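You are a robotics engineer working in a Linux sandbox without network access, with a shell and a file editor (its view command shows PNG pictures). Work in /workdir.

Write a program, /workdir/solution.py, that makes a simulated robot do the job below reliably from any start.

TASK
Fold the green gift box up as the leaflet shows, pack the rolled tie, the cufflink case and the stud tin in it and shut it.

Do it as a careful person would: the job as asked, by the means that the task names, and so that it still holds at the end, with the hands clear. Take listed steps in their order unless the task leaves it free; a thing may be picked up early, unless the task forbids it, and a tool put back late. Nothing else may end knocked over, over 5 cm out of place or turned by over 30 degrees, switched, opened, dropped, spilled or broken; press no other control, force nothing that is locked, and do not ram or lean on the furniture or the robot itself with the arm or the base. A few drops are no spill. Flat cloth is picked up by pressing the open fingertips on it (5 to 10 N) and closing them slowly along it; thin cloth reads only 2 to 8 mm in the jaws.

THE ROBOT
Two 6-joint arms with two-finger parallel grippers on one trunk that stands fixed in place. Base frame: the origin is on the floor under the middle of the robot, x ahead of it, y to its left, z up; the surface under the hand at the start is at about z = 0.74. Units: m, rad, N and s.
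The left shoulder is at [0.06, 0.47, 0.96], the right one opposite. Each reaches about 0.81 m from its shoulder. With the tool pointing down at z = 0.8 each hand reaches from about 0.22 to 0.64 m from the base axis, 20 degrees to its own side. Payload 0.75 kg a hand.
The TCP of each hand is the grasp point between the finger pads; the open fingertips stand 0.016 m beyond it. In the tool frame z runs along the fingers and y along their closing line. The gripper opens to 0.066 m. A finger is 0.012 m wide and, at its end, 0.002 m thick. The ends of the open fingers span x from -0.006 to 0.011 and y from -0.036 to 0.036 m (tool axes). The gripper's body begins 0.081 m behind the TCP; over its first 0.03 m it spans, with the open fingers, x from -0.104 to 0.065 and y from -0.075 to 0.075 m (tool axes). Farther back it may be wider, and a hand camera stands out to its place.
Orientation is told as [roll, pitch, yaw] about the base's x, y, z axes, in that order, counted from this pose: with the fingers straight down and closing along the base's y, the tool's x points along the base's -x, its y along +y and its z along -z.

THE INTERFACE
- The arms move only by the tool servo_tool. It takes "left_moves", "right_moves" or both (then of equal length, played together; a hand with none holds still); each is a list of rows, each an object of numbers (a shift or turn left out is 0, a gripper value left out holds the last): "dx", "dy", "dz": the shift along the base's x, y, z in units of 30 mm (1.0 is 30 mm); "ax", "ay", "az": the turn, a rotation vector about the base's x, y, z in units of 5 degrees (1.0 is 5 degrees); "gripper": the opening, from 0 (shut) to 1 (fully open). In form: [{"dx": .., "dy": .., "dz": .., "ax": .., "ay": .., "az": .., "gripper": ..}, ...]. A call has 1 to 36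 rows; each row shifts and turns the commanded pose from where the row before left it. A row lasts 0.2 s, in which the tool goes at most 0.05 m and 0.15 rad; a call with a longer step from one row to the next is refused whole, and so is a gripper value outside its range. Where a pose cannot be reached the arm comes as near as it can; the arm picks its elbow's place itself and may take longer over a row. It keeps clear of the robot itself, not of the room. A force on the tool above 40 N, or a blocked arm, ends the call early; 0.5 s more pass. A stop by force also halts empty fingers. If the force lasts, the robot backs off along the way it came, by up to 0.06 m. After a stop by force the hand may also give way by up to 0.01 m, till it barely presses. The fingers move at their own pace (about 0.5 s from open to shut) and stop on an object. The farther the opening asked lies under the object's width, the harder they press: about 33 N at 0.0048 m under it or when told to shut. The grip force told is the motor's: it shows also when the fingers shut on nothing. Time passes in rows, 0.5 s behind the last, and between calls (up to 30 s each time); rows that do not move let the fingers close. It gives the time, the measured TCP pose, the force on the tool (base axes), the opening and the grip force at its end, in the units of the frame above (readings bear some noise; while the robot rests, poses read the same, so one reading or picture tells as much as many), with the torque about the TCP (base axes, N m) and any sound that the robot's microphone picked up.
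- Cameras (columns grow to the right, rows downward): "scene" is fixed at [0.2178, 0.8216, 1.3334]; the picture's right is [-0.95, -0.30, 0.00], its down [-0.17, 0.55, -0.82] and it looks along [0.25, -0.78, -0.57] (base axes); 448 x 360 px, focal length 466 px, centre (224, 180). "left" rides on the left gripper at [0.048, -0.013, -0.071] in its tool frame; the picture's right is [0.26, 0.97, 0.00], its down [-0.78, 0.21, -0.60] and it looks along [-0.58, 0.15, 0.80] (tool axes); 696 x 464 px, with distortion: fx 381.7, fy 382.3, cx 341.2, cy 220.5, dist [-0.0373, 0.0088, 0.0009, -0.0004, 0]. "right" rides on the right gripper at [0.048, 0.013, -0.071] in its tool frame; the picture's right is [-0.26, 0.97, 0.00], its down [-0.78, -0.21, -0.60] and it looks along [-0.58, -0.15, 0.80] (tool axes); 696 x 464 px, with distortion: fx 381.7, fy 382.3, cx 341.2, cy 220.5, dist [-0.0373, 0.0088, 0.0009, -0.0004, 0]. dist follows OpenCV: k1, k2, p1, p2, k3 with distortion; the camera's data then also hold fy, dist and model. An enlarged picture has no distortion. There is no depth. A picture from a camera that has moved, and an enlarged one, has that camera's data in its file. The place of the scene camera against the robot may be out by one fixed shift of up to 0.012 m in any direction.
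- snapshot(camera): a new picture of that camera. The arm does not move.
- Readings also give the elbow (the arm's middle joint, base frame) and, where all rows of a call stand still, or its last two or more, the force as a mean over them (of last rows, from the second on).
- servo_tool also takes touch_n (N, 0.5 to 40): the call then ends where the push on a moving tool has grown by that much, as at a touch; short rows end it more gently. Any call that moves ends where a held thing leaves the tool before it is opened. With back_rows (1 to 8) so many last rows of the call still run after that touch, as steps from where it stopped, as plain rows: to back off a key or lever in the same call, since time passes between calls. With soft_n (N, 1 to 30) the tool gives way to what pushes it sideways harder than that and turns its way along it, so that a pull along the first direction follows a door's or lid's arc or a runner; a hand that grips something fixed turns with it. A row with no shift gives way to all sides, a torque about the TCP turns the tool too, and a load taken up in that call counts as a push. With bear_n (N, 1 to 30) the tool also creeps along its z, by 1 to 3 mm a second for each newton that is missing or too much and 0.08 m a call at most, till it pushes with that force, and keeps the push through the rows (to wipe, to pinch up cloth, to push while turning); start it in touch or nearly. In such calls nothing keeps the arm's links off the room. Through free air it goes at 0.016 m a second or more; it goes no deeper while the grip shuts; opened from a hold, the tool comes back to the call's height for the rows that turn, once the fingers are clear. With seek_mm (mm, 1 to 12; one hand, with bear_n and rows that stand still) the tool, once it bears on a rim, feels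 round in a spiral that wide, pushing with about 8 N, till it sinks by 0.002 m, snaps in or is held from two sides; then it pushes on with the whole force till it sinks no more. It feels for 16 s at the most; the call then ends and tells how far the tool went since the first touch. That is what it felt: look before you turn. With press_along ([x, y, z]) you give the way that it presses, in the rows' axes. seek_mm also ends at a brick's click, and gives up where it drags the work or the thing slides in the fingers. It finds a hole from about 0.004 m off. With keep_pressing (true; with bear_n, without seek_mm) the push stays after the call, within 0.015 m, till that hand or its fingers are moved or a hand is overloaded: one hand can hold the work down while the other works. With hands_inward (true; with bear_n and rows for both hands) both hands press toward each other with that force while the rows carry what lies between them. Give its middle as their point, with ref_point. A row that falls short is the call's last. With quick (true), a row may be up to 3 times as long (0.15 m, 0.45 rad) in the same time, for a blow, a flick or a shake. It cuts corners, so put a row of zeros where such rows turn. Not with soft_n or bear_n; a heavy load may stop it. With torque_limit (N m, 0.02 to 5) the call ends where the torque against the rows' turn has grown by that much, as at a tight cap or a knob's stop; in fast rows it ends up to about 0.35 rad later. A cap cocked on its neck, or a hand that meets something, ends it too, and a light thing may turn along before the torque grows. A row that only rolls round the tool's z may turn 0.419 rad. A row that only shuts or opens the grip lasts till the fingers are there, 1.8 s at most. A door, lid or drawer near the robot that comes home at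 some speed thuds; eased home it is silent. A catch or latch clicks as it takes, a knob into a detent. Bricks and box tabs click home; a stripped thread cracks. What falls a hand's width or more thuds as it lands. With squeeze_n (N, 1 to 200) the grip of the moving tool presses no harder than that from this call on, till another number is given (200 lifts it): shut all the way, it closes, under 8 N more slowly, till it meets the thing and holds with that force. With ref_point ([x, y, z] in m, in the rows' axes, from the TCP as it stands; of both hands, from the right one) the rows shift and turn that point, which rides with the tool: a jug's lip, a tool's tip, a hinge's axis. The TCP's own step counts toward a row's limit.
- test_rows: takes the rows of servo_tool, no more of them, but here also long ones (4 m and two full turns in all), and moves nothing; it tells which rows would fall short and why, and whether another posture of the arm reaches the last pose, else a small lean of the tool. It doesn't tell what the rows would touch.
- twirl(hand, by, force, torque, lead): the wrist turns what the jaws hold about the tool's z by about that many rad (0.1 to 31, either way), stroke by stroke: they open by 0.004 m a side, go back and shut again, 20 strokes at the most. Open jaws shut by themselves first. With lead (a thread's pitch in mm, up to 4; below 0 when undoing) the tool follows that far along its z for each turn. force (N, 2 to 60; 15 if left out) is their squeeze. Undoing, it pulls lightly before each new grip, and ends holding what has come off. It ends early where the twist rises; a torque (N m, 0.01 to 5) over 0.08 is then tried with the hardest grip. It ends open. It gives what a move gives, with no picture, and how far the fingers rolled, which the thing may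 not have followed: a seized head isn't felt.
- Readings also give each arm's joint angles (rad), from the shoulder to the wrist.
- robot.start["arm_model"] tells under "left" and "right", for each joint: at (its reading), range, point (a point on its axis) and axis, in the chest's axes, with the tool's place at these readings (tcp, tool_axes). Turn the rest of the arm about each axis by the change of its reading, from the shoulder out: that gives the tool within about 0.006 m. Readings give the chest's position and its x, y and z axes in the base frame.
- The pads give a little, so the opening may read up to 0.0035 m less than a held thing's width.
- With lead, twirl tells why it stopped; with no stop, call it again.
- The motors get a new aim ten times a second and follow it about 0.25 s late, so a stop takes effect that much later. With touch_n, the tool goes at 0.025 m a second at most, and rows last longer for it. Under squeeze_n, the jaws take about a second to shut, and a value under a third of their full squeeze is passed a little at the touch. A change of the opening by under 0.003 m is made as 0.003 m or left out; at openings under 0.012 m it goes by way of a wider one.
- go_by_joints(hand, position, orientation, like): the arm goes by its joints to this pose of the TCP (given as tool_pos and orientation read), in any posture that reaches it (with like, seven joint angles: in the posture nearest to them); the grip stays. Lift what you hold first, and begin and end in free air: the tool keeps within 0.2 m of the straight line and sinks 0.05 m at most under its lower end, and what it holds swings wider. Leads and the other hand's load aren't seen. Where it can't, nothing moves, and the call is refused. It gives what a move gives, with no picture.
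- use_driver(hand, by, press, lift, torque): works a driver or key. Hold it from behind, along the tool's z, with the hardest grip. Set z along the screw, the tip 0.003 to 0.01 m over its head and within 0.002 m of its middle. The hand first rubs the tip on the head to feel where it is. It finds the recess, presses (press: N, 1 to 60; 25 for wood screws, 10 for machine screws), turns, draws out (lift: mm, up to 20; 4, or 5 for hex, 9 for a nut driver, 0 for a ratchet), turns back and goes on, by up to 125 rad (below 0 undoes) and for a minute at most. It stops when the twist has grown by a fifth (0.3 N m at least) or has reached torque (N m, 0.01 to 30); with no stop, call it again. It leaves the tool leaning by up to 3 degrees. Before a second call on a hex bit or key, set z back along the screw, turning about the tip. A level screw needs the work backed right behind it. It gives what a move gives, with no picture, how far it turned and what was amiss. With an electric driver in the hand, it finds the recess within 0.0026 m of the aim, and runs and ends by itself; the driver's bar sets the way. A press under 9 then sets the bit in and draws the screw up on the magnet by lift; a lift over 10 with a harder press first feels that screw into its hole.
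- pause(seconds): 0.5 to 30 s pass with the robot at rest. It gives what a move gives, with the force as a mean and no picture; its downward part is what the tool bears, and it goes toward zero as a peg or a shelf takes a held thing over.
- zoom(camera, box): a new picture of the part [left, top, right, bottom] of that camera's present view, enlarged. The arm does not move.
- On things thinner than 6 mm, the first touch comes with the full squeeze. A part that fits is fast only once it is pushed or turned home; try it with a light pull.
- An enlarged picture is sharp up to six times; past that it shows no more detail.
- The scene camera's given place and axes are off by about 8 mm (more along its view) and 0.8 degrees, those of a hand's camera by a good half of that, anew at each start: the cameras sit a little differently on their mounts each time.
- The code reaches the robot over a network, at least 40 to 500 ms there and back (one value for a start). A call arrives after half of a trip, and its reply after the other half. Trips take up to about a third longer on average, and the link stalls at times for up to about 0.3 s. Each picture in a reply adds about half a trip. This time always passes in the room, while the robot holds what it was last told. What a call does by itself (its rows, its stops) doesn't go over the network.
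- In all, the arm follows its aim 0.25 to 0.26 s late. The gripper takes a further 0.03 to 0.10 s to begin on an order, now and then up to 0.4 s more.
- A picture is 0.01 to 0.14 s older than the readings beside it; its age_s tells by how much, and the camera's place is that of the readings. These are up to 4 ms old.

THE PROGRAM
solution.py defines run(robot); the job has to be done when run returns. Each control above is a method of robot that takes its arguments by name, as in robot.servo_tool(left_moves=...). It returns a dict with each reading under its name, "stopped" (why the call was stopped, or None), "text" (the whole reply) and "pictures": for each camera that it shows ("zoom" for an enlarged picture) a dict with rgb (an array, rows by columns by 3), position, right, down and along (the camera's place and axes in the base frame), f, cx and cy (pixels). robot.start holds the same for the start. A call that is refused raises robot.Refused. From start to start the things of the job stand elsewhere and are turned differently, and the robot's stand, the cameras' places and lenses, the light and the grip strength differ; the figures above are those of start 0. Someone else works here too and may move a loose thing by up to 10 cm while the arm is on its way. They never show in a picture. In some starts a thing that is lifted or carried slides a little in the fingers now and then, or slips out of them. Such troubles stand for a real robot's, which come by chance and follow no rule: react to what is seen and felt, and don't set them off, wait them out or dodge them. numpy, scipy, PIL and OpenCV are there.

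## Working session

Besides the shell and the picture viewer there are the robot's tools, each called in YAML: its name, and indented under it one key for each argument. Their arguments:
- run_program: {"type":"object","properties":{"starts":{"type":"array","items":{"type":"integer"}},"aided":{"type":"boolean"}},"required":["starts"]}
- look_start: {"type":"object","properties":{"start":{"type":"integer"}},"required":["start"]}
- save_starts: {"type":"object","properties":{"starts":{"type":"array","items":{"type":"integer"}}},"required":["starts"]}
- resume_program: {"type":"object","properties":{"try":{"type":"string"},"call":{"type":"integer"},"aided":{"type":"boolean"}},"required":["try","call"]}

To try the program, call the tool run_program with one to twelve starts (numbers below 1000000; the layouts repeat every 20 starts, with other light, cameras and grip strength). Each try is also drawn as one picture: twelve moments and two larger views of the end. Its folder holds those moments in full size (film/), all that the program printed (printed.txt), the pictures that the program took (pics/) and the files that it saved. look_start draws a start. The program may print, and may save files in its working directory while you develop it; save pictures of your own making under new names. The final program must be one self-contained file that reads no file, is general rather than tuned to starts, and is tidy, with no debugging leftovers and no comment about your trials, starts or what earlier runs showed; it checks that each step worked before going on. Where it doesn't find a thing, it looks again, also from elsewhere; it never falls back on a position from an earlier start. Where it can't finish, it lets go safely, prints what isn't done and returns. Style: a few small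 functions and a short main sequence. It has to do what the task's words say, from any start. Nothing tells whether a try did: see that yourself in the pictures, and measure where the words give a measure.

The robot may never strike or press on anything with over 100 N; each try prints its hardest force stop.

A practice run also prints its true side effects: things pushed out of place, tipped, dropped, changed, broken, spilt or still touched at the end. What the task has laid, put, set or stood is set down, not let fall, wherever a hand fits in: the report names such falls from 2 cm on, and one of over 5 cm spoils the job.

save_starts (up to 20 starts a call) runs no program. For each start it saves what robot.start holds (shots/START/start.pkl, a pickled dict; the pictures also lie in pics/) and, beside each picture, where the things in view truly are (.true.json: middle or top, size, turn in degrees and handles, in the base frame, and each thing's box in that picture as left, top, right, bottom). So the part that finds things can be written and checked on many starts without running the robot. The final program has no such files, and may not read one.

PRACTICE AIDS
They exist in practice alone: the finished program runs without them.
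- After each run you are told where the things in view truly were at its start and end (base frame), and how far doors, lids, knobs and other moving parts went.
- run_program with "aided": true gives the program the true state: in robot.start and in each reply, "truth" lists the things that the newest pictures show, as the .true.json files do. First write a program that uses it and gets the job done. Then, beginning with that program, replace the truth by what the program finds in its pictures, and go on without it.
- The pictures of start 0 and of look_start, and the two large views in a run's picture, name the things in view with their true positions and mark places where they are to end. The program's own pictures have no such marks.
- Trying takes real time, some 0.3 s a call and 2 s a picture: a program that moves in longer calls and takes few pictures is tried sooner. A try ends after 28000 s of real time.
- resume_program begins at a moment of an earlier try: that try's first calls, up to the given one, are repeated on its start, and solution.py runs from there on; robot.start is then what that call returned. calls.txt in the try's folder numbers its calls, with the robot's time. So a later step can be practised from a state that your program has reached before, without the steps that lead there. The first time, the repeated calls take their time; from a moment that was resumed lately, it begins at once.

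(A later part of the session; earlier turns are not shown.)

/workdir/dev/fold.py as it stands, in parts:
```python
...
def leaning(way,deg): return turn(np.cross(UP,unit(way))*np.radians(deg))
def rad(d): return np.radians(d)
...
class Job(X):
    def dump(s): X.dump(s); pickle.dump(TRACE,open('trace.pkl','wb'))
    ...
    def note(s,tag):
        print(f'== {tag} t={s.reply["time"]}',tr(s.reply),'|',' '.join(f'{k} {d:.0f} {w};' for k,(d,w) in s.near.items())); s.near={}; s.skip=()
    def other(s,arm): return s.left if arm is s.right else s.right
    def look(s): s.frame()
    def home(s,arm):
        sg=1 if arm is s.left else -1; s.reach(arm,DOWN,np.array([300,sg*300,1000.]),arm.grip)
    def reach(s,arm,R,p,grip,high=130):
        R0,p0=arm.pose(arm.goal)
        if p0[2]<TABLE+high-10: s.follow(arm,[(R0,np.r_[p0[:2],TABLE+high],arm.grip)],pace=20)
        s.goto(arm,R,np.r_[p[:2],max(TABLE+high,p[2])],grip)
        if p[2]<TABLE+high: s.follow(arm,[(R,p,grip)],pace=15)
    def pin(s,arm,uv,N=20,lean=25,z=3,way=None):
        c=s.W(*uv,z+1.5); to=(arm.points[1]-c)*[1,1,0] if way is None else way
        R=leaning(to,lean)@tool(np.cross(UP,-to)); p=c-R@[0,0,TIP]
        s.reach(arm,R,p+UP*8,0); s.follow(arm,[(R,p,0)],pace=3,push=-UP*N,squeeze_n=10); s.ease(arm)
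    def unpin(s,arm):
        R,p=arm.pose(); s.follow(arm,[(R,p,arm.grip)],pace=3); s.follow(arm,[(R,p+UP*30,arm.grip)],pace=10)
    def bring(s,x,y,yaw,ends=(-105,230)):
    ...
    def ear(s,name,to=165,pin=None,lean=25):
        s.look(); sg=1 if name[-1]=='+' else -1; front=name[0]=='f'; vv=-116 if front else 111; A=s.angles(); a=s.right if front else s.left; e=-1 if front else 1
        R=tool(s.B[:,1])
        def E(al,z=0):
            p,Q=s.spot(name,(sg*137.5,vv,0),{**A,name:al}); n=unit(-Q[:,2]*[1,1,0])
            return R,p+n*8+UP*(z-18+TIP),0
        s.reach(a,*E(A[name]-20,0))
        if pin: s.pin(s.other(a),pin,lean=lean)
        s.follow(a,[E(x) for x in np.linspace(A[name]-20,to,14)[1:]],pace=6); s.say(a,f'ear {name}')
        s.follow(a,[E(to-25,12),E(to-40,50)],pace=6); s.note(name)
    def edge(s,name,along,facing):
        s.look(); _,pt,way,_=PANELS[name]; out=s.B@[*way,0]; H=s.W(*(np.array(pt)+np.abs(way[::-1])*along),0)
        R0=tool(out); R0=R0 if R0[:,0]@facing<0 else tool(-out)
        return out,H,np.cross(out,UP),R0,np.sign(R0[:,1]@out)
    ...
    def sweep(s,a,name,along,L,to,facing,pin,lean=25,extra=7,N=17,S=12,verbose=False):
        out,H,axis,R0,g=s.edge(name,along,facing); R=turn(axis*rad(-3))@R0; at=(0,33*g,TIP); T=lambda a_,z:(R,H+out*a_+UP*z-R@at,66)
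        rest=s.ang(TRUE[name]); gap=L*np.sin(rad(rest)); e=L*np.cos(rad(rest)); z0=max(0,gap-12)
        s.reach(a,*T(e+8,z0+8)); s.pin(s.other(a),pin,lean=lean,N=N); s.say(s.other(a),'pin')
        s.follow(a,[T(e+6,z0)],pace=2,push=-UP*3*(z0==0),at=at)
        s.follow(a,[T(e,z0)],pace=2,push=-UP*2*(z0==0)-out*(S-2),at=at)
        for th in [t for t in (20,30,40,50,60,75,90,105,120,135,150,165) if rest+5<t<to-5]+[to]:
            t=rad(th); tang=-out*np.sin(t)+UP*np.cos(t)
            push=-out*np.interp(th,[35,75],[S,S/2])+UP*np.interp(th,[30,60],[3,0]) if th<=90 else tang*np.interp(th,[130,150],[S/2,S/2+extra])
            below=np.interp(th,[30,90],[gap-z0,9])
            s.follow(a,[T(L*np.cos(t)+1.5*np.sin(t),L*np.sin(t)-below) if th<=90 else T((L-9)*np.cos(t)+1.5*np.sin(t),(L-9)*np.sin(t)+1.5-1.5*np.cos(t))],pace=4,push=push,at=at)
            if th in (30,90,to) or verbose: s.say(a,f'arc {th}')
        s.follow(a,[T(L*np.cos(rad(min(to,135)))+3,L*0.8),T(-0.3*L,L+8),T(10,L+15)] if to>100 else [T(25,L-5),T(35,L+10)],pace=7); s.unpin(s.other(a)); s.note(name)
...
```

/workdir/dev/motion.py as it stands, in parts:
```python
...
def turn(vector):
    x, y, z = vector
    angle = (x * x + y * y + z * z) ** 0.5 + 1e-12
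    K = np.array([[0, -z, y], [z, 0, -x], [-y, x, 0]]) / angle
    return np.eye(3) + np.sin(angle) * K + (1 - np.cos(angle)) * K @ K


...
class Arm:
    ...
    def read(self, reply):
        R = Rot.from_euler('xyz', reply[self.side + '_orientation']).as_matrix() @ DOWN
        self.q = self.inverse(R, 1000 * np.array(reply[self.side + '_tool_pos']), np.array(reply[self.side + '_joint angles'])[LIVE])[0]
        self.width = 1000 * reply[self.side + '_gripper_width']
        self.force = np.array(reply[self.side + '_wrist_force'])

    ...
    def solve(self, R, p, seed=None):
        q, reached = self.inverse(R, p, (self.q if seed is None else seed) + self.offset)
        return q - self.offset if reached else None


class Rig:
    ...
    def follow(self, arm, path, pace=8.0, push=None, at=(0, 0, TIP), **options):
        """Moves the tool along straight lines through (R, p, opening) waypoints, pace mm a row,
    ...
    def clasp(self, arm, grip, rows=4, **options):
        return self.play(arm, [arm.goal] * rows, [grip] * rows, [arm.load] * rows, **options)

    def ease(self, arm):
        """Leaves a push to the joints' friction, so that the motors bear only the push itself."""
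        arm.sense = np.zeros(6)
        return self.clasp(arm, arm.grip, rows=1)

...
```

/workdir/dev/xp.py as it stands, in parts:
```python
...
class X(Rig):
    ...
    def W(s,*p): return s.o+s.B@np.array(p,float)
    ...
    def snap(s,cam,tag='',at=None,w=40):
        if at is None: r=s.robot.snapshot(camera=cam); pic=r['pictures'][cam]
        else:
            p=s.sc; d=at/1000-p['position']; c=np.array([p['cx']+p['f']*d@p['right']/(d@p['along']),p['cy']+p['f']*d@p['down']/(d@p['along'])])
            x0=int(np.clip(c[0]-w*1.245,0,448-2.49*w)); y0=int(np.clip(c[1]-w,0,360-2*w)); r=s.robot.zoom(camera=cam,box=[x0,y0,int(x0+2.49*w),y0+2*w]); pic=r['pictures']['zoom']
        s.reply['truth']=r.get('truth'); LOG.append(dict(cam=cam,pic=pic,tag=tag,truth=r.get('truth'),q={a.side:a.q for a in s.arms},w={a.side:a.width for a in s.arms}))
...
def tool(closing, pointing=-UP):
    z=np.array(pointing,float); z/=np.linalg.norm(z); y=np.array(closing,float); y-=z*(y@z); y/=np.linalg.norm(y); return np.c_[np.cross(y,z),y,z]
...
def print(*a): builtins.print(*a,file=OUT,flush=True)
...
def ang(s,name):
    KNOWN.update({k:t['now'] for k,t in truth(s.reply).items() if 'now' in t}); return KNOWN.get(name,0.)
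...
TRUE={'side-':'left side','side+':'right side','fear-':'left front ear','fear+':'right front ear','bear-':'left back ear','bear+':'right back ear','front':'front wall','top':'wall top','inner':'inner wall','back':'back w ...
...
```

run_program:
  starts: [18,38]
  aided: true

```text
start 18: the program ran to its end; ended at 376 s after 151 calls; force stops 2, the hardest at 40 N; side effects: none; picture: runs/037_start18/film.png
truly, at the start (base frame, m): green gift box middle [0.387, 0.006, 0.741], turned -13.0 degrees; rolled tie middle [0.572, -0.323, 0.757], turned 171.0 degrees; green gift box inside top [0.387, 0.007, 0.743], turned -13.0 degrees; cufflink case middle [0.317, -0.36, 0.753], turned 135.0 degrees; stud tin middle [0.565, -0.128, 0.751], turned -126.0 degrees; green gift box left side middle [0.274, 0.033, 0.741], turned to 0.0 degrees (shut 90.0, open 0.0); green gift box left front ear middle [0.25, -0.072, 0.741], turned to -0.0 degrees (shut 90.0, open 0.0); green gift box left back ear middle [0.299, 0.135, 0.741], turned to 0.0 degrees (shut 90.0, open 0.0); green gift box inner wall middle [0.35, -0.15, 0.741], turned to 0.0 degrees (shut 90.0, open 0.0); green gift box front wall middle [0.362, -0.097, 0.741], turned to -0.0 degrees (shut 90.0, open 0.0); green gift box back wall middle [0.411, 0.109, 0.741], turned to -0.0 degrees (shut 90.0, open 0.0); green gift box wall top middle [0.356, -0.124, 0.741], turned to -0.0 degrees (shut 90.0, open 0.0); green gift box right side middle [0.499, -0.021, 0.741], turned to 0.0 degrees (shut 90.0, open 0.0); green gift box left lid wing middle [0.333, 0.234, 0.741], turned to 0.0 degrees (shut 90.0, open 0.0); green gift box right front ear middle [0.474, -0.125, 0.741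], turned to -0.0 degrees (shut 90.0, open 0.0); green gift box lid middle [0.434, 0.207, 0.741], turned to 0.0 degrees (shut 90.0, open 0.0)
truly, at the end (base frame, m): green gift box middle [0.341, -0.135, 0.742], turned 5.0 degrees; rolled tie middle [0.572, -0.323, 0.757], turned 171.0 degrees; green gift box inside top [0.34, -0.134, 0.743], turned 5.0 degrees; cufflink case middle [0.317, -0.362, 0.753], turned 135.0 degrees; stud tin middle [0.571, -0.132, 0.751], turned -120.0 degrees; green gift box lid flap middle [0.312, 0.166, 0.742], turned to 0.0 degrees (shut 90.0, open 0.0); green gift box lid middle [0.321, 0.07, 0.741], turned to -0.0 degrees (shut 90.0, open 0.0); green gift box left lid wing middle [0.216, 0.063, 0.742], turned to 2.7 degrees (shut 90.0, open 0.0); green gift box right lid wing middle [0.426, 0.083, 0.742], turned to 0.1 degrees (shut 90.0, open 0.0); green gift box back wall middle [0.331, -0.03, 0.741], turned to 0.0 degrees (shut 90.0, open 0.0); green gift box left back ear middle [0.216, -0.041, 0.742], turned to 0.0 degrees (shut 90.0, open 0.0); green gift box right back ear middle [0.446, -0.02, 0.742], turned to 0.3 degrees (shut 90.0, open 0.0); green gift box inner wall middle [0.356, -0.295, 0.742], turned to 0.1 degrees (shut 90.0, open 0.0); green gift box wall top middle [0.353, -0.268, 0.742], turned to 0.4 degrees (shut 90.0, open 0.0); green gift box front wall middle [0.351, -0.241, 0.742], turned to -0.0 degrees (shut 90.0, open 0.0); green gift box left side middle [0.225, -0.146, 0.742], turned to 0.1 degrees (shut 90.0, open 0.0)
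truly, parts that move: green gift box left side turns from 90 (shut) to 0 (open) degrees: 0 at the start, 0 to 3.1 on the way, 0.1 at the end; green gift box left front ear turns from 90 (shut) to 0 (open) degrees: -0 at the start, -0 to 0.1 on the way, 0 at the end; green gift box left back ear turns from 90 (shut) to 0 (open) degrees: 0 at the start, 0 to 0.1 on the way, 0 at the end; green gift box inner wall turns from 90 (shut) to 0 (open) degrees: 0 at the start, 0 to 0.1 on the way, 0.1 at the end; green gift box front wall turns from 90 (shut) to 0 (open) degrees: -0 at the start, -0 to 0.2 on the way, -0 at the end; green gift box back wall turns from 90 (shut) to 0 (open) degrees: -0 at the start, -0.1 to 0.1 on the way, 0 at the end; green gift box wall top turns from 90 (shut) to 0 (open) degrees: -0 at the start, -0 to 0.4 on the way, 0.4 at the end; green gift box right side turns from 90 (shut) to 0 (open) degrees: 0 at the start, 0 to 8.6 on the way, 0.1 at the end

start 38: the program ran to its end; ended at 360 s after 159 calls; force stops 5, the hardest at 40 N; side effects: none; picture: runs/037_start38/film.png
truly, at the start (base frame, m): green gift box middle [0.387, 0.006, 0.741], turned -13.0 degrees; rolled tie middle [0.572, -0.323, 0.757], turned 171.0 degrees; green gift box inside top [0.387, 0.007, 0.743], turned -13.0 degrees; cufflink case middle [0.317, -0.36, 0.753], turned 135.0 degrees; stud tin middle [0.565, -0.128, 0.751], turned -126.0 degrees; green gift box left side middle [0.274, 0.033, 0.741], turned to 0.0 degrees (shut 90.0, open 0.0); green gift box inner wall middle [0.35, -0.15, 0.741], turned to 0.0 degrees (shut 90.0, open 0.0); green gift box left front ear middle [0.25, -0.072, 0.741], turned to -0.0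 degrees (shut 90.0, open 0.0); green gift box wall top middle [0.356, -0.124, 0.741], turned to -0.0 degrees (shut 90.0, open 0.0); green gift box front wall middle [0.362, -0.097, 0.741], turned to -0.0 degrees (shut 90.0, open 0.0); green gift box left back ear middle [0.299, 0.135, 0.741], turned to 0.0 degrees (shut 90.0, open 0.0); green gift box back wall middle [0.411, 0.109, 0.741], turned to -0.0 degrees (shut 90.0, open 0.0); green gift box right front ear middle [0.474, -0.125, 0.741], turned to -0.0 degrees (shut 90.0, open 0.0); green gift box right side middle [0.499, -0.021, 0.741], turned to 0.0 degrees (shut 90.0, open 0.0); green gift box left lid wing middle [0.333, 0.234, 0.741], turned to 0.0 degrees (shut 90.0, open 0.0); green gift box right back ear middle [0.523, 0.081, 0.741], turned to 0.0 degrees (shut 90.0, open 0.0)
truly, at the end (base frame, m): green gift box middle [0.347, -0.134, 0.742], turned 1.0 degrees; rolled tie middle [0.572, -0.323, 0.757], turned 171.0 degrees; green gift box inside top [0.347, -0.133, 0.743], turned 1.0 degrees; cufflink case middle [0.317, -0.36, 0.753], turned 135.0 degrees; stud tin middle [0.576, -0.135, 0.751], turned -122.0 degrees; green gift box lid flap middle [0.344, 0.168, 0.742], turned to -0.0 degrees (shut 90.0, open 0.0); green gift box lid middle [0.345, 0.072, 0.742], turned to 0.0 degrees (shut 90.0, open 0.0); green gift box left lid wing middle [0.239, 0.074, 0.742], turned to 0.1 degrees (shut 90.0, open 0.0); green gift box right lid wing middle [0.45, 0.076, 0.742], turned to 0.6 degrees (shut 90.0, open 0.0); green gift box back wall middle [0.346, -0.028, 0.742], turned to 0.0 degrees (shut 90.0, open 0.0); green gift box left back ear middle [0.23, -0.03, 0.742], turned to 0.1 degrees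 (shut 90.0, open 0.0); green gift box right back ear middle [0.461, -0.028, 0.742], turned to 0.1 degrees (shut 90.0, open 0.0); green gift box inner wall middle [0.348, -0.294, 0.742], turned to 0.1 degrees (shut 90.0, open 0.0); green gift box wall top middle [0.348, -0.267, 0.742], turned to 0.4 degrees (shut 90.0, open 0.0); green gift box front wall middle [0.348, -0.24, 0.742], turned to -0.0 degrees (shut 90.0, open 0.0); green gift box left front ear middle [0.232, -0.243, 0.742], turned to 0.0 degrees (shut 90.0, open 0.0)
truly, parts that move: green gift box left side turns from 90 (shut) to 0 (open) degrees: 0 at the start, 0 to 2.8 on the way, 0.1 at the end; green gift box inner wall turns from 90 (shut) to 0 (open) degrees: 0 at the start, 0 to 0.1 on the way, 0.1 at the end; green gift box left front ear turns from 90 (shut) to 0 (open) degrees: -0 at the start, -0 to 0.1 on the way, 0 at the end; green gift box wall top turns from 90 (shut) to 0 (open) degrees: -0 at the start, -0 to 0.4 on the way, 0.4 at the end; green gift box front wall turns from 90 (shut) to 0 (open) degrees: -0 at the start, -0 to 0.3 on the way, -0 at the end; green gift box left back ear turns from 90 (shut) to 0 (open) degrees: 0 at the start, 0 to 0.2 on the way, 0.1 at the end; green gift box back wall turns from 90 (shut) to 0 (open) degrees: -0 at the start, -0.1 to 0.1 on the way, 0 at the end; green gift box right front ear turns from 90 (shut) to 0 (open) degrees: -0 at the start, -0 to 0.3 on the way, 0.2 at the end
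```

```bash
cd /workdir; grep -hv '^==' runs/037*/out.txt | cut -c1-170
```

```text
down [143.4  57.8  -0.4] [80.1 57.6  5.1] w 63.6 g 0 F [-15.8  15.6  17. ]  | box [0.333, 0.053, 0.742] 0.0 tilt 0  
dragged [133.1  55.1  -0.4] [67.3 54.7  5.5] w 66.0 g 0 F [17.5 -8.9  6.3]  | box [0.327, 0.052, 0.742] 0.0 tilt 0  
landed [122.8  54.5   2. ] [65.5 54.8  2.5] w 57.3 g 6 F [16.8 -7.8 14.6]  | box [0.317, 0.052, 0.741] 0.0 tilt 0 RS=2.9 
firm [112.1  54.    2. ] [73.2 54.3  2.7] w 38.9 g 20 F [-9.3 11.5 25.2]  | box [0.306, 0.051, 0.741] 0.0 tilt 0 RS=1.6 
rolled [111.4  53.9   7.6] [72.7 54.2  3.5] w 38.9 g 20 F [11.7 -6.5 15.3]  | box [0.306, 0.051, 0.741] 0.0 tilt 0 RS=8.6 
rolled [81.1 52.4  2.4] [81.1 52.4  2.4] w 0.0 g 14 F [ 5.6 -7.3 10.6]  | box [0.312, 0.05, 0.741] -1.0 tilt 0  
rolled [79.5 54.   2.6] [79.5 54.   2.6] w 0.0 g 15 F [  9.5 -12.4   4.5]  | box [0.31, 0.051, 0.741] 0.0 tilt 0  
NICK side+ {'N': 17, 'f0': 5, 'f': 20, 'dphi': 0} w 57.3 0.0 top -0.0 rest 0.0 box [0.312, 0.049, 0.742] 2.0 tilt
STOP [-117.2  -56.7    8.5] [-64.7 -56.7   3. ] w 52.8 g 0 F [ 8.6 11.5  3. ] stopped in row 6 (right hand): the force on the tool passed its limit at 40 N (the readings 
NICK side- {'N': 17, 'f0': 5, 'f': 20, 'dphi': 0} w 60.3 52.8 top 0.0 rest 0.0 box [0.401, 0.052, 0.742] 5.0 tilt
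NICK wing- {'N': 17, 'f0': 5, 'f': 20, 'dphi': 0} w 64.0 0.0 top 2.7 rest 2.7 box [0.384, -0.078, 0.742] 1.0 til
NICK wing+ {'N': 17, 'f0': 5, 'f': 20, 'dphi': 0} w 58.0 0.0 top 0.0 rest 0.1 box [0.344, -0.085, 0.742] 7.0 til
STOP [ -0.8 264.6   4.4] [ -2.5 330.4  -0. ] w 66.0 g 1 F [ 2.  -4.2  4.5] stopped in row 5 (left hand): the force on the tool passed its limit at 40 N (the readings are 
NICK flap {'N': 17, 'f0': 5, 'f': 20, 'dphi': 0} w 53.9 0.0 top -0.0 rest 0.0 box [0.341, -0.135, 0.742] 5.0 til
down [142.4  57.9  -0.4] [78.1 58.   5.6] w 64.6 g 0 F [-16.1  14.7  14.6]  | box [0.336, 0.051, 0.742] 1.0 tilt 0  
dragged [132.7  55.8  -0.1] [66.9 54.8  5.9] w 66.1 g 0 F [17.  -8.9  4.6]  | box [0.329, 0.051, 0.742] 0.0 tilt 0  
landed [123.6  56.1   2.5] [65.5 56.2  2.6] w 58.1 g 7 F [15.6 -8.7 15.3]  | box [0.32, 0.051, 0.741] 0.0 tilt 0 RS=3.3 
STOP [116.5  56.1   1.8] [71.3 56.4  2.5] w 45.2 g 14 F [ 2.7 -4.1  4.4] stopped in row 1 (left hand): the force on the tool passed its limit at 40 N (the readings are fr
firm [116.5  56.1   1.8] [71.3 56.4  2.5] w 45.2 g 14 F [ 2.7 -4.1  4.4] stopped in row 1 (left hand): the force on the tool passed its limit at 40 N (the readings are fr
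rolled [82.3 53.9  2.3] [82.3 53.9  2.3] w 0.0 g 25 F [ 3.7 -1.6 20.3]  | box [0.319, 0.048, 0.741] 0.0 tilt 0  
rolled [82.5 53.8  2.4] [82.5 53.8  2.4] w 0.0 g 26 F [ 8.7 -9.4 13. ]  | box [0.319, 0.048, 0.741] 0.0 tilt 0  
rolled [80.  55.2  2.5] [80.  55.2  2.5] w 0.0 g 26 F [ 10.9 -11.    7.5]  | box [0.316, 0.049, 0.741] 0.0 tilt 0  
NICK side+ {'N': 19, 'f0': 5, 'f': 27, 'dphi': 0} w 58.1 0.0 top -0.0 rest 0.0 box [0.314, 0.047, 0.742] 2.0 tilt
STOP [-123.7  -56.9    2.8] [-69.4 -56.6   3.2] w 54.3 g 1 F [0.7 1.  0.9] stopped in row 1 (right hand): the force on the tool passed its limit at 40 N (the readings are
NICK side- {'N': 19, 'f0': 5, 'f': 27, 'dphi': 0} w 61.9 0.0 top -0.0 rest 0.0 box [0.408, 0.056, 0.742] 4.0 tilt
STOP [-50.9 -12.4   4.4] [ 14.5 -12.6   4.2] w 65.4 g 0 F [ 3.7 -5.7  2.4] stopped in row 15 (left hand): the force on the tool passed its limit at 40 N (the readings are
STOP [-68.6 235.    4.5] [-134.1  238.    -0.4] w 65.7 g 1 F [ 1.8 -2.7  6.7] stopped in row 6 (left hand): the force on the tool passed its limit at 40 N (the readings a
NICK wing- {'N': 19, 'f0': 5, 'f': 27, 'dphi': 0} w 51.3 0.0 top -0.0 rest 0.0 box [0.414, -0.08, 0.742] -1.0 til
NICK wing+ {'N': 19, 'f0': 5, 'f': 27, 'dphi': 0} w 61.2 0.0 top 0.6 rest 0.6 box [0.356, -0.087, 0.742] 3.0 til
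STOP [ -0.3 264.2   4.7] [ -3.3 330.1  -0.1] w 66.1 g 0 F [ 2.1 -2.   6.9] stopped in row 5 (left hand): the force on the tool passed its limit at 40 N (the readings are 
NICK flap {'N': 19, 'f0': 5, 'f': 27, 'dphi': 0} w 52.1 0.0 top -0.0 rest -0.0 box [0.347, -0.134, 0.742] 1.0 til
```

```bash
cd /workdir
python3 - <<'E'
s=open('dev/fold.py').read()
s=s.replace("def pin(s,arm,uv,N=20,lean=25,z=3,way=None):","def pin(s,arm,uv,N=20,lean=25,z=3,way=None,shove=0):").replace("pace=3,push=-UP*N,squeeze_n=10); s.ease(arm)","pace=3,push=-UP*N,squeeze_n=10)\n        if np.any(shove): s.follow(arm,[(R,p,0)],pace=3,push=-UP*N+shove)\n        s.ease(arm)")
s+='''    def pry(s,a,name,along,L,facing,pin,N=17,f=11,S=16,top=32,lean=25,verbose=False):
        out,H,axis,R0,g=s.edge(name,along,facing); R=turn(axis*rad(-4))@R0; at=(0,33*g,TIP); T=lambda a_,z,grip=66:(R,H+out*a_+UP*z-R@at,grip)
        say=lambda t:s.say(a,t) if verbose else 0
        s.reach(a,*T(L+6,8)); s.pin(s.other(a),pin,lean=lean,N=N,shove=out*6); s.say(s.other(a),'pin') if verbose else 0
        s.follow(a,[T(L+6,0)],pace=2,push=-UP*6,at=at); say('down')
        s.follow(a,[T(L,0)],pace=2,push=-UP*6-out*S,at=at); say('pushed')
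        s.clasp(a,0,rows=3,squeeze_n=f); say('squeezed'); w=a.width; res=[]
        E=lambda th:T(L*np.cos(rad(th)),L*np.sin(rad(th)),0)
        for th in ((8,16,24,top) if verbose else (top,)):
            s.follow(a,[E(t) for t in np.linspace(s.ang(TRUE[name]) if verbose else 0,th,4)[1:]],pace=2.5,push=UP*2-out*S,at=at); say('lift')
        print('PRY',name,dict(N=N,f=f,S=S),'w %.1f %.1f'%(w,a.width),'top',s.ang(TRUE[name]),'F',a.force,s.other(a).force,tr(s.reply)[:34])
        s.follow(a,[T(L-2,L*0.3,0)],pace=5,push=-out*S/2,at=at,squeeze_n=4); s.follow(a,[T(L+6,L*0.2,66)],pace=10); s.unpin(a); s.unpin(s.other(a)); s.note('rest')
'''
open('dev/fold.py','w').write(s)
E
cat > solution.py <<'E'
import sys,os; sys.path.insert(0,'/workdir/dev')
from fold import *
def run(robot):
    r=Job(robot); L,R=r.left,r.right
    r.bring(325,50,0); r.home(R); r.pry(L,'side+',55,48,V,(-10,-55),verbose=True)
    r.bring(384,50,6); r.home(L); r.pry(R,'side-',-55,48,-V,(20,55))
    r.bring(378,-70,0); r.home(R); r.pry(L,'wing-',245,39.9,V,(10,140))
    r.bring(350,-70,0); r.home(R); r.pry(L,'wing+',245,39.9,V,(-10,140))
    r.home(R); r.pry(L,'flap',30,39.4,U,(-50,190)); r.note('end')
    r.dump()
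E
```

```text
(no output)
```

run_program:
  starts: [18]
  aided: true

```text
start 18: the program ran to its end; ended at 420 s after 170 calls; force stops 1, the hardest at 48 N; side effects: none; picture: runs/038_start18/film.png
truly, at the start (base frame, m): green gift box middle [0.387, 0.006, 0.741], turned -13.0 degrees; rolled tie middle [0.572, -0.323, 0.757], turned 171.0 degrees; green gift box inside top [0.387, 0.007, 0.743], turned -13.0 degrees; cufflink case middle [0.317, -0.36, 0.753], turned 135.0 degrees; stud tin middle [0.565, -0.128, 0.751], turned -126.0 degrees; green gift box left side middle [0.274, 0.033, 0.741], turned to 0.0 degrees (shut 90.0, open 0.0); green gift box left front ear middle [0.25, -0.072, 0.741], turned to -0.0 degrees (shut 90.0, open 0.0); green gift box left back ear middle [0.299, 0.135, 0.741], turned to 0.0 degrees (shut 90.0, open 0.0); green gift box inner wall middle [0.35, -0.15, 0.741], turned to 0.0 degrees (shut 90.0, open 0.0); green gift box front wall middle [0.362, -0.097, 0.741], turned to -0.0 degrees (shut 90.0, open 0.0); green gift box back wall middle [0.411, 0.109, 0.741], turned to -0.0 degrees (shut 90.0, open 0.0); green gift box wall top middle [0.356, -0.124, 0.741], turned to -0.0 degrees (shut 90.0, open 0.0); green gift box right side middle [0.499, -0.021, 0.741], turned to 0.0 degrees (shut 90.0, open 0.0); green gift box left lid wing middle [0.333, 0.234, 0.741], turned to 0.0 degrees (shut 90.0, open 0.0); green gift box right front ear middle [0.474, -0.125, 0.741], turned to -0.0 degrees (shut 90.0, open 0.0); green gift box lid middle [0.434, 0.207, 0.741], turned to 0.0 degrees (shut 90.0, open 0.0)
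truly, at the end (base frame, m): green gift box middle [0.348, -0.072, 0.742], turned -1.0 degrees; rolled tie middle [0.572, -0.323, 0.757], turned 171.0 degrees; green gift box inside top [0.348, -0.07, 0.743], turned -1.0 degrees; cufflink case middle [0.317, -0.36, 0.753], turned 135.0 degrees; stud tin middle [0.565, -0.128, 0.751], turned -126.0 degrees; green gift box lid flap middle [0.356, 0.226, 0.754], turned to 38.6 degrees (shut 90.0, open 0.0); green gift box left lid wing middle [0.248, 0.14, 0.742], turned to 0.5 degrees (shut 90.0, open 0.0); green gift box lid middle [0.354, 0.135, 0.741], turned to 0.0 degrees (shut 90.0, open 0.0); green gift box back wall middle [0.351, 0.034, 0.742], turned to -0.0 degrees (shut 90.0, open 0.0); green gift box left back ear middle [0.236, 0.037, 0.742], turned to 0.1 degrees (shut 90.0, open 0.0); green gift box right lid wing middle [0.459, 0.135, 0.742], turned to 0.7 degrees (shut 90.0, open 0.0); green gift box right back ear middle [0.466, 0.031, 0.742], turned to 0.0 degrees (shut 90.0, open 0.0); green gift box left side middle [0.233, -0.069, 0.742], turned to 0.1 degrees (shut 90.0, open 0.0); green gift box right side middle [0.464, -0.074, 0.742], turned to 0.5 degrees (shut 90.0, open 0.0); green gift box front wall middle [0.346, -0.177, 0.742], turned to 0.0 degrees (shut 90.0, open 0.0); green gift box wall top middle [0.345, -0.205, 0.742], turned to 0.1 degrees (shut 90.0, open 0.0)
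truly, parts that move: green gift box left side turns from 90 (shut) to 0 (open) degrees: 0 at the start, 0 to 0.1 on the way, 0.1 at the end; green gift box left front ear turns from 90 (shut) to 0 (open) degrees: -0 at the start, -0 to -0 on the way, 0 at the end; green gift box left back ear turns from 90 (shut) to 0 (open) degrees: 0 at the start, 0 to 0.1 on the way, 0.1 at the end; green gift box inner wall turns from 90 (shut) to 0 (open) degrees: 0 at the start, 0 to 0 on the way, -0 at the end; green gift box front wall turns from 90 (shut) to 0 (open) degrees: -0 at the start, -0.1 to 0.2 on the way, 0 at the end; green gift box back wall turns from 90 (shut) to 0 (open) degrees: -0 at the start, -0.1 to -0 on the way, -0 at the end; green gift box wall top turns from 90 (shut) to 0 (open) degrees: -0 at the start, -0 to 0.3 on the way, 0.1 at the end; green gift box right side turns from 90 (shut) to 0 (open) degrees: 0 at the start, 0 to 3.1 on the way, 0.5 at the end
```

```bash
cd /workdir; grep -hv '^== \(drag\|brou\)' runs/038*/out.txt | cut -c1-190
```

```text
pin [ -6.3 -57.1   6.4] [ -6.3 -57.1   6.4] w 0.0 g 16 F [-6.1 -3.3 19.1]  | box [0.329, 0.049, 0.741] 2.0 tilt 0  
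down [144.5  57.4  -0.6] [80.  57.6  3.8] w 64.6 g 0 F [-11.3  10.5  13.2]  | box [0.329, 0.049, 0.741] 2.0 tilt 0  
pushed [139.9  60.8  -0.4] [74.1 59.8  4.9] w 66.1 g 0 F [22.6 -4.   5.6]  | box [0.326, 0.049, 0.741] 3.0 tilt 0  
squeezed [133.2  65.3  -0.1] [82.  63.7  4.1] w 51.4 g 9 F [21.5  2.1  3.4]  | box [0.322, 0.05, 0.741] 5.0 tilt 0  
lift [132.2  65.6   2.2] [86.9 64.   5.8] w 45.4 g 9 F [17.8  8.2 -6.5]  | box [0.321, 0.05, 0.741] 5.0 tilt 0 RS=3.1 
lift [87.4 44.5  4.6] [65.1 44.9  7.5] w 22.5 g 0 F [ 10.9 -10.8  -6. ]  | box [0.318, 0.05, 0.741] 7.0 tilt 0  
lift [74.9 44.5 13.1] [74.9 44.5 13.1] w 0.0 g 0 F [ 10.  -12.3  -5.2]  | box [0.318, 0.05, 0.741] 7.0 tilt 0  
lift [72.  44.2 20.2] [72.  44.2 20.2] w 0.0 g 0 F [  9.9 -11.1  -5.4]  | box [0.318, 0.05, 0.741] 7.0 tilt 0  
PRY side+ {'N': 17, 'f': 11, 'S': 16} w 51.4 0.0 top 0.5 F [ 10.1 -10.9  -5.4] [-8.  -4.8 20.8] box [0.318, 0.05, 0.741] 7.0 tilt 
== rest t=91.5 box [0.32, 0.051, 0.742] 7.0 tilt 0  | 
PRY side- {'N': 17, 'f': 11, 'S': 16} w 58.7 10.6 top 0.0 F [-0.1 -0.3 -6.1] [ 2.5  7.6 21.2] box [0.406, 0.056, 0.741] 16.0 til
== rest t=180.0 box [0.406, 0.055, 0.742] 16.0 tilt 0  | r-plate 15 rail;
PRY wing- {'N': 17, 'f': 11, 'S': 16} w 44.1 28.1 top 0.5 F [-1.7  0.  -7.8] [ 8.1 -2.6 21.1] box [0.371, -0.066, 0.742] -7.0 ti
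== rest t=261.2 box [0.369, -0.065, 0.742] -7.0 tilt 0  | l-plate 8 rail;
PRY wing+ {'N': 17, 'f': 11, 'S': 16} w 65.8 47.4 top 0.7 F [ 7.6 -6.  -3.4] [-6.7 -1.9 19.8] box [0.359, -0.065, 0.742] 3.0 til
== rest t=372.5 box [0.359, -0.064, 0.742] 3.0 tilt 0 RW=0.7 | l-leaf 19 finger;
PRY flap {'N': 17, 'f': 11, 'S': 16} w 59.4 42.8 top 68.0 F [-0.6 11.   7.1] [-1.5 -8.7 22.8] box [0.349, -0.071, 0.742] -1.0 ti
STOP [ 38.3 263.7  36. ] [ 38.6 298.7  32.8] w 35.1 g 3 F [-2.3 10.2  2.1] stopped in row 2 (left hand): the force on the tool passed its limit at 48 N (the readings are from after the stop)
== rest t=419.6 box [0.348, -0.072, 0.742] -1.0 tilt 0 RW=0.7 Fl=38.6 | l-card 14 finger/flap; hands 19 rail/d405;
== end t=419.6 box [0.348, -0.072, 0.742] -1.0 tilt 0 RW=0.7 Fl=38.6 | 
```

```bash
cd /workdir
python3 - <<'E'
s=open('dev/fold.py').read()
s=s.replace("s.follow(a,[T(L-2,L*0.3,0)],pace=5,push=-out*S/2,at=at,squeeze_n=4); s.follow(a,[T(L+6,L*0.2,66)],pace=10); s.unpin(a);","s.follow(a,[E(top)[:2]+(a.width,)],pace=50); s.follow(a,[T(L+8,L*0.4,66)],pace=10); s.unpin(a);")
open('dev/fold.py','w').write(s)
E
cat > solution.py <<'E'
import sys,os; sys.path.insert(0,'/workdir/dev')
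from fold import *
def run(robot):
    r=Job(robot); L,R=r.left,r.right
    r.bring(325,50,0); r.home(R); r.pry(L,'side+',10,48,V,(-25,0),verbose=True)
    r.bring(384,50,6); r.home(L); r.pry(R,'side-',-50,48,-V,(25,-40))
    r.bring(378,-70,0); r.home(R); r.pry(L,'wing-',195,39.9,V,(30,180),lean=32)
    r.bring(350,-70,0); r.home(R); r.pry(L,'wing+',195,39.9,V,(-30,180),lean=32)
    r.home(R); r.pry(L,'flap',0,39.4,U,(-15,170),lean=32); r.note('end')
    r.dump()
E
```

```text
(no output)
```

run_program:
  starts: [18]
  aided: true

```text
start 18: the program ran to its end; ended at 491 s after 190 calls; force stops 7, the hardest at 42 N; side effects: none; picture: runs/039_start18/film.png
truly, at the start (base frame, m): green gift box middle [0.387, 0.006, 0.741], turned -13.0 degrees; rolled tie middle [0.572, -0.323, 0.757], turned 171.0 degrees; green gift box inside top [0.387, 0.007, 0.743], turned -13.0 degrees; cufflink case middle [0.317, -0.36, 0.753], turned 135.0 degrees; stud tin middle [0.565, -0.128, 0.751], turned -126.0 degrees; green gift box left side middle [0.274, 0.033, 0.741], turned to 0.0 degrees (shut 90.0, open 0.0); green gift box left front ear middle [0.25, -0.072, 0.741], turned to -0.0 degrees (shut 90.0, open 0.0); green gift box left back ear middle [0.299, 0.135, 0.741], turned to 0.0 degrees (shut 90.0, open 0.0); green gift box inner wall middle [0.35, -0.15, 0.741], turned to 0.0 degrees (shut 90.0, open 0.0); green gift box front wall middle [0.362, -0.097, 0.741], turned to -0.0 degrees (shut 90.0, open 0.0); green gift box back wall middle [0.411, 0.109, 0.741], turned to -0.0 degrees (shut 90.0, open 0.0); green gift box wall top middle [0.356, -0.124, 0.741], turned to -0.0 degrees (shut 90.0, open 0.0); green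 gift box right side middle [0.499, -0.021, 0.741], turned to 0.0 degrees (shut 90.0, open 0.0); green gift box left lid wing middle [0.333, 0.234, 0.741], turned to 0.0 degrees (shut 90.0, open 0.0); green gift box right front ear middle [0.474, -0.125, 0.741], turned to -0.0 degrees (shut 90.0, open 0.0); green gift box lid middle [0.434, 0.207, 0.741], turned to 0.0 degrees (shut 90.0, open 0.0)
truly, at the end (base frame, m): green gift box middle [0.346, -0.065, 0.742], turned -3.0 degrees; rolled tie middle [0.572, -0.323, 0.757], turned 171.0 degrees; green gift box inside top [0.346, -0.064, 0.743], turned -3.0 degrees; cufflink case middle [0.317, -0.36, 0.753], turned 135.0 degrees; stud tin middle [0.572, -0.135, 0.751], turned -119.0 degrees; green gift box lid flap middle [0.362, 0.233, 0.752], turned to 33.3 degrees (shut 90.0, open 0.0); green gift box lid middle [0.357, 0.141, 0.741], turned to 0.0 degrees (shut 90.0, open 0.0); green gift box back wall middle [0.352, 0.04, 0.742], turned to -0.0 degrees (shut 90.0, open 0.0); green gift box left lid wing middle [0.252, 0.15, 0.742], turned to 0.8 degrees (shut 90.0, open 0.0); green gift box left back ear middle [0.236, 0.046, 0.742], turned to 0.1 degrees (shut 90.0, open 0.0); green gift box right lid wing middle [0.462, 0.138, 0.745], turned to 9.5 degrees (shut 90.0, open 0.0); green gift box right back ear middle [0.465, 0.034, 0.751], turned to 0.0 degrees (shut 90.0, open 0.0); green gift box left side middle [0.231, -0.059, 0.742], turned to 0.1 degrees (shut 90.0, open 0.0); green gift box right side middle [0.46, -0.071, 0.751], turned to 23.1 degrees (shut 90.0, open 0.0); green gift box front wall middle [0.34, -0.171, 0.742], turned to -0.0 degrees (shut 90.0, open 0.0); green gift box wall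 top middle [0.339, -0.198, 0.742], turned to 0.4 degrees (shut 90.0, open 0.0)
truly, parts that move: green gift box left side turns from 90 (shut) to 0 (open) degrees: 0 at the start, 0 to 0.1 on the way, 0.1 at the end; green gift box left front ear turns from 90 (shut) to 0 (open) degrees: -0 at the start, -0 to 0.2 on the way, 0.1 at the end; green gift box left back ear turns from 90 (shut) to 0 (open) degrees: 0 at the start, 0 to 0.1 on the way, 0.1 at the end; green gift box inner wall turns from 90 (shut) to 0 (open) degrees: 0 at the start, 0 to 0 on the way, 0 at the end; green gift box front wall turns from 90 (shut) to 0 (open) degrees: -0 at the start, -0 to 0.3 on the way, -0 at the end; green gift box back wall turns from 90 (shut) to 0 (open) degrees: -0 at the start, -0.1 to 0.2 on the way, -0 at the end; green gift box wall top turns from 90 (shut) to 0 (open) degrees: -0 at the start, -0 to 0.4 on the way, 0.4 at the end; green gift box right side turns from 90 (shut) to 0 (open) degrees: 0 at the start, 0 to 49.6 on the way, 23.1 at the end
```

```bash
cd /workdir; grep -hv '^== \(drag\|brou\)' runs/039*/out.txt | cut -c1-190
```

```text
pin [-21.1  -2.4   6.2] [-21.1  -2.4   6.2] w 0.0 g 15 F [-5.2  0.2 20.8]  | box [0.333, 0.055, 0.741] 2.0 tilt 0  
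down [145.9  10.1  -0.8] [80.6  9.8  3.3] w 65.4 g 0 F [-10.8  11.9  10.5]  | box [0.333, 0.055, 0.741] 2.0 tilt 0  
pushed [138.5  13.2  -0.6] [72.6 12.   4.7] w 66.1 g 0 F [22.7 -5.3  3.2]  | box [0.328, 0.056, 0.741] 2.0 tilt 0  
squeezed [129.7  13.4  -0.5] [75.9 12.3  4.1] w 54.0 g 10 F [24.3 -6.3  1.5]  | box [0.319, 0.056, 0.741] 2.0 tilt 0  
lift [129.2  13.3   6.1] [81.3 12.1 10. ] w 48.1 g 9 F [27.2 -8.5 -4.7]  | box [0.319, 0.056, 0.741] 2.0 tilt 0 RS=8.0 
lift [127.7  13.2  12. ] [82.5 12.2 15.7] w 45.4 g 9 F [28.6 -7.7 -5.9]  | box [0.318, 0.056, 0.741] 2.0 tilt 0 RS=15.3 
lift [123.2  13.1  23.7] [83.9 12.1 26.8] w 39.4 g 8 F [27.  -7.4 -1. ]  | box [0.318, 0.056, 0.741] 2.0 tilt 0 RS=30.3 
lift [112.9  11.8  36.9] [89.4 11.3 38.6] w 23.6 g 6 F [20.2 -1.4  4.3]  | box [0.318, 0.056, 0.741] 2.0 tilt 0 RS=49.6 
PRY side+ {'N': 17, 'f': 11, 'S': 16} w 54.0 23.6 top 49.6 F [20.2 -1.   4.3] [-8.6 -4.9 20.5] box [0.318, 0.056, 0.741] 2.0 tilt
== rest t=77.3 box [0.32, 0.057, 0.742] 2.0 tilt 0 RS=23.3 | 
STOP [ 28.8 -49.1  45.4] [ 28.8 -49.1  45.4] w 0.0 g 0 F [-2.4  2.1 -0.8] stopped in row 4 (left hand): the force on the tool passed its limit at 42 N (the readings are from after the stop) 
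STOP [ 28.1 -47.1  43.3] [ 28.1 -47.1  43.3] w 0.0 g 0 F [-1.6  2.1  0.4] stopped in row 11 (left hand): the force on the tool passed its limit at 40 N (the readings are from after the stop)
PRY side- {'N': 17, 'f': 11, 'S': 16} w 36.3 0.0 top -0.0 F [ -2.5   0.6 -17.8] [ 4.2 -0.1  7.3] box [0.415, 0.047, 0.742] 6.0 tilt
== rest t=155.7 box [0.415, 0.047, 0.742] 6.0 tilt 0 RS=23.2 | r-plate 6 rail; hands 1 rail/rail;
STOP [-191.2  -55.8   65.1] [-125.5  -60.4   65.8] w 65.8 g 0 F [4.1 6.  0.5] stopped in row 4 (right hand): the arm was blocked (hand on the other arm); the commanded pose is now the measur
STOP [ 30.6 187.5  36.2] [ 30.6 187.5  36.2] w 0.0 g 0 F [6.2 7.9 0.4] stopped in row 10 (right hand): the force on the tool passed its limit at 40 N (the readings are from after the stop) (
STOP [ 30.  187.3  34.4] [ 30.  187.3  34.4] w 0.0 g 0 F [5.5 9.5 2.4] stopped in row 11 (right hand): the force on the tool passed its limit at 40 N (the readings are from after the stop) (
STOP [-68.7 208.1   2.4] [-134.6  205.6   -0.3] w 66.0 g 0 F [-0.8  0.4  2. ] stopped in row 6 (left hand): the force on the tool passed its limit at 40 N (the readings are from after the st
STOP [-66.6 207.5   2.6] [-132.5  205.8   -0.3] w 66.0 g 0 F [-1.   0.7  2.6] stopped in row 7 (left hand): the force on the tool passed its limit at 40 N (the readings are from after the st
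PRY wing- {'N': 17, 'f': 11, 'S': 16} w 33.8 0.0 top 0.8 F [ -9.4   2.5 -18.5] [ 4.7 -3.7  7.7] box [0.39, -0.065, 0.742] -2.0 til
== rest t=302.9 box [0.39, -0.065, 0.742] -2.0 tilt 0 RS=23.1 LW=0.8 | l-plate 8 rail; hands 0 rail/rail;
STOP [-101.3  217.7   84.3] [-166.8  211.3   85.2] w 65.8 g 0 F [ 1.1 -2.5  1.3] stopped in row 5 (left hand): the force on the tool passed its limit at 40 N (the readings are from after the
PRY wing+ {'N': 17, 'f': 11, 'S': 16} w 66.0 36.4 top 9.5 F [ 6.1 -5.3 -1.2] [-7.3 -0.2 19.9] box [0.35, -0.064, 0.742] -1.0 til
== rest t=443.0 box [0.351, -0.064, 0.742] -1.0 tilt 0 RS=23.1 LW=0.8 RW=9.5 | 
PRY flap {'N': 17, 'f': 11, 'S': 16} w 66.0 61.2 top 49.8 F [-3.9 17.1  5.1] [-0.3 -6.5 19.9] box [0.346, -0.066, 0.742] -3.0 ti
== rest t=490.8 box [0.346, -0.065, 0.742] -3.0 tilt 0 RS=23.1 LW=0.8 RW=9.5 Fl=33.3 | 
== end t=490.8 box [0.346, -0.065, 0.742] -3.0 tilt 0 RS=23.1 LW=0.8 RW=9.5 Fl=33.3 | 
```

```bash
cd /workdir
cat > dev/fold3.py <<'E'
"""aided physics development of the whole job, third edition"""
from fold import *
import fold
class Job(fold.Job):
    def pin(s,arm,uv,N=17,lean=25,z=3,shove=0):
        c=s.W(*uv,z+1.5); sg=1 if arm is s.left else -1
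        R=leaning(s.B[:,1]*sg,lean)@tool(s.B[:,0]*sg); p=c-R@[0,0,TIP]
        s.reach(arm,R,p+UP*8,0); s.follow(arm,[(R,p,0)],pace=3,push=-UP*N,squeeze_n=10)
        if np.any(shove): s.follow(arm,[(R,p,0)],pace=3,push=-UP*N+shove)
        s.ease(arm)
    def pry(s,a,name,along,L,facing,pin,S=16,top=30,lean=25,verbose=False):
        out,H,axis,R0,g=s.edge(name,along,facing); R=turn(axis*rad(-4))@R0; at=(0,33*g,TIP); T=lambda a_,z,grip=66:(R,H+out*a_+UP*z-R@at,grip)
        s.reach(a,*T(L+7,8)); s.pin(s.other(a),pin,lean=lean,shove=out*S*0.45)
        s.follow(a,[T(L+7,0)],pace=2,push=-UP*6,at=at)
        s.follow(a,[T(L,0)],pace=2,push=-UP*6-out*S,at=at)
        s.clasp(a,0,rows=3,squeeze_n=S*0.68); w=a.width
        E=lambda th:T(L*np.cos(rad(th)),L*np.sin(rad(th)),0)
        s.follow(a,[E(t) for t in np.linspace(0,top,4)[1:]],pace=2.5,push=UP*2-out*S,at=at)
        print('PRY',name,'w %.1f %.1f'%(w,a.width),'F',a.force,s.other(a).force,tr(s.reply))
        s.follow(a,[E(top)[:2]+(a.width,)],pace=50); s.follow(a,[T(L+8,L*0.4,66)],pace=10); s.unpin(a); s.unpin(s.other(a)); s.note('pried')
    def sweep(s,a,name,along,L,to,facing,pin,lean=25,extra=7,S=9,verbose=False):
        out,H,axis,R0,g=s.edge(name,along,facing); R=turn(axis*rad(-3))@R0; at=(0,33*g,TIP); T=lambda a_,z:(R,H+out*a_+UP*z-R@at,66)
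        rest=s.ang(TRUE[name]); gap=L*np.sin(rad(rest)); e=L*np.cos(rad(rest)); z0=max(0,gap-12)
        s.reach(a,*T(e+10,z0+8)); s.pin(s.other(a),pin,lean=lean)
        s.follow(a,[T(e+8,z0)],pace=3); s.follow(a,[T(e,z0)],pace=3,push=-out*S,at=at)
        for th in [t for t in (20,30,40,50,60,75,90,105,120,135,150,165) if rest+5<t<to-5]+[to]:
            t=rad(th); tang=-out*np.sin(t)+UP*np.cos(t)
            push=-out*np.interp(th,[45,75],[S,S*0.6])+UP*np.interp(th,[30,60],[3,0]) if th<=90 else tang*np.interp(th,[130,150],[S*0.6,S*0.6+extra])
            below=np.interp(th,[45,90],[gap-z0,9])
            s.follow(a,[T(L*np.cos(t)+1.5*np.sin(t),L*np.sin(t)-below) if th<=90 else T((L-9)*np.cos(t)+1.5*np.sin(t),(L-9)*np.sin(t)+1.5-1.5*np.cos(t))],pace=4,push=push,at=at)
            if th in (90,to) or verbose: s.say(a,f'arc {th}')
        s.follow(a,[T(L*np.cos(rad(min(to,135)))+3,L*0.8),T(-0.3*L,L+8),T(10,L+15)] if to>100 else [T(0.5*L,L*0.8),T(L*0.9,L*0.7),T(L*0.9,L*1.2)],pace=7); s.unpin(s.other(a)); s.note(name)
    def ear(s,name,to=158,verbose=False):
        s.look(); sg=1 if name[-1]=='+' else -1; e=-1 if name[0]=='f' else 1; a=s.right if e<0 else s.left
        def E(al,flip,off=0,z=31,grip=5):
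            d=s.B@[-sg*np.sin(rad(al)),e*np.cos(rad(al)),0]; R=tool(np.cross(UP,d)*flip)
            return R,s.W(sg*(91.5+off),e*78.3,z+TIP)+d*36,grip
        def cost(flip):
            for seed in (0,3,-3):
                q=a.q.copy(); q[5]=np.clip(q[5]+seed,-3,3); qs=[]
                for al in np.linspace(0,to,9):
                    q=a.solve(*E(al,flip)[:2],q)
                    if q is None: break
                    qs.append(q)
                else: return max(abs(q[5]) for q in qs)
            return 99
        flip=min((1,-1),key=cost); print('flip',flip,cost(1),cost(-1))
        s.reach(a,*E(0,flip,14,31,62)); s.follow(a,[E(0,flip,0,31,5)],pace=6); s.say(a,'gripped') if verbose else 0
        s.follow(a,[E(x,flip) for x in np.linspace(0,to,12)[1:]],pace=12); s.say(a,f'ear {name}')
        s.follow(a,[E(to-40,flip),E(to-40,flip,z=65)],pace=12); s.note(name)
    def roll(s,verbose=True):
        s.look(); a=s.right; u,v,_=s.B.T; R=tool(v); g=np.sign(R[:,1]@v)
        T=lambda vv,z,w=46:(R,s.W(0,vv-w/2,z+TIP),w)
        rest=s.ang('front wall'); E=lambda th:T(-81.5-101.7*np.cos(rad(th))-8,101.7*np.sin(rad(th))-13)
        R_,p,w=E(rest); s.reach(a,R_,p-v*12,w); s.pin(s.left,(0,40))
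        s.follow(a,[E(t) for t in np.linspace(rest,90,4)],pace=6,push=v*2); s.say(a,'upright')
        for b in (15,30,45,60,75,90):
            t=rad(b); F=np.interp(b,[15,30,90],[8,11,6]); s.follow(a,[T(-81.5+39*np.sin(t)-3*np.cos(t),51.2+39*np.cos(t))],pace=4,push=F*(v*np.cos(t)-UP*np.sin(t))); s.say(a,f'over {b}')
            if b in (45,90): s.snap('scene','',s.W(0,-70,40),45)
        for c in (15,30,45,60,75,90):
            t=rad(c); vv=-74.7+32*np.cos(t)+1.5*np.sin(t); s.follow(a,[T(vv,49.7-32*np.sin(t)+1.5*np.cos(t),max(9,vv+85))],pace=4,push=-UP*np.interp(c,[15,30,75],[10,10,0])); s.say(a,f'down {c}')
            if c in (45,90): s.snap('scene','',s.W(0,-70,40),45)
        s.clasp(a,0,squeeze_n=20); s.say(a,'squeezed')
        s.clasp(a,30); s.unpin(a); s.unpin(s.left); s.note('rolled')
E
cat > solution.py <<'E'
import sys,os; sys.path.insert(0,'/workdir/dev')
from fold3 import *
def run(robot):
    r=Job(robot); L,R=r.left,r.right
    r.bring(330,55,0); r.home(R); r.pry(L,'side+',10,48,V,(-25,-5)); r.sweep(L,'side+',55,48,165,V,(-10,-50))
    r.bring(384,50,6); r.home(L); r.pry(R,'side-',-50,48,-V,(45,-35)); r.sweep(R,'side-',-55,48,165,-V,(20,55)); r.snap('scene','',r.W(0,0,0),70)
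    r.bring(340,40,0); r.home(R); r.pin(L,(0,180)); r.ear('fear-',verbose=True); r.ear('fear+'); r.unpin(L)
    r.home(L); r.pin(R,(0,-150)); r.ear('bear-'); r.ear('bear+'); r.unpin(R)
    r.home(R); r.home(L); r.snap('scene','',r.W(0,0,0),70)
    r.dump()
E
```

```text
(no output)
```

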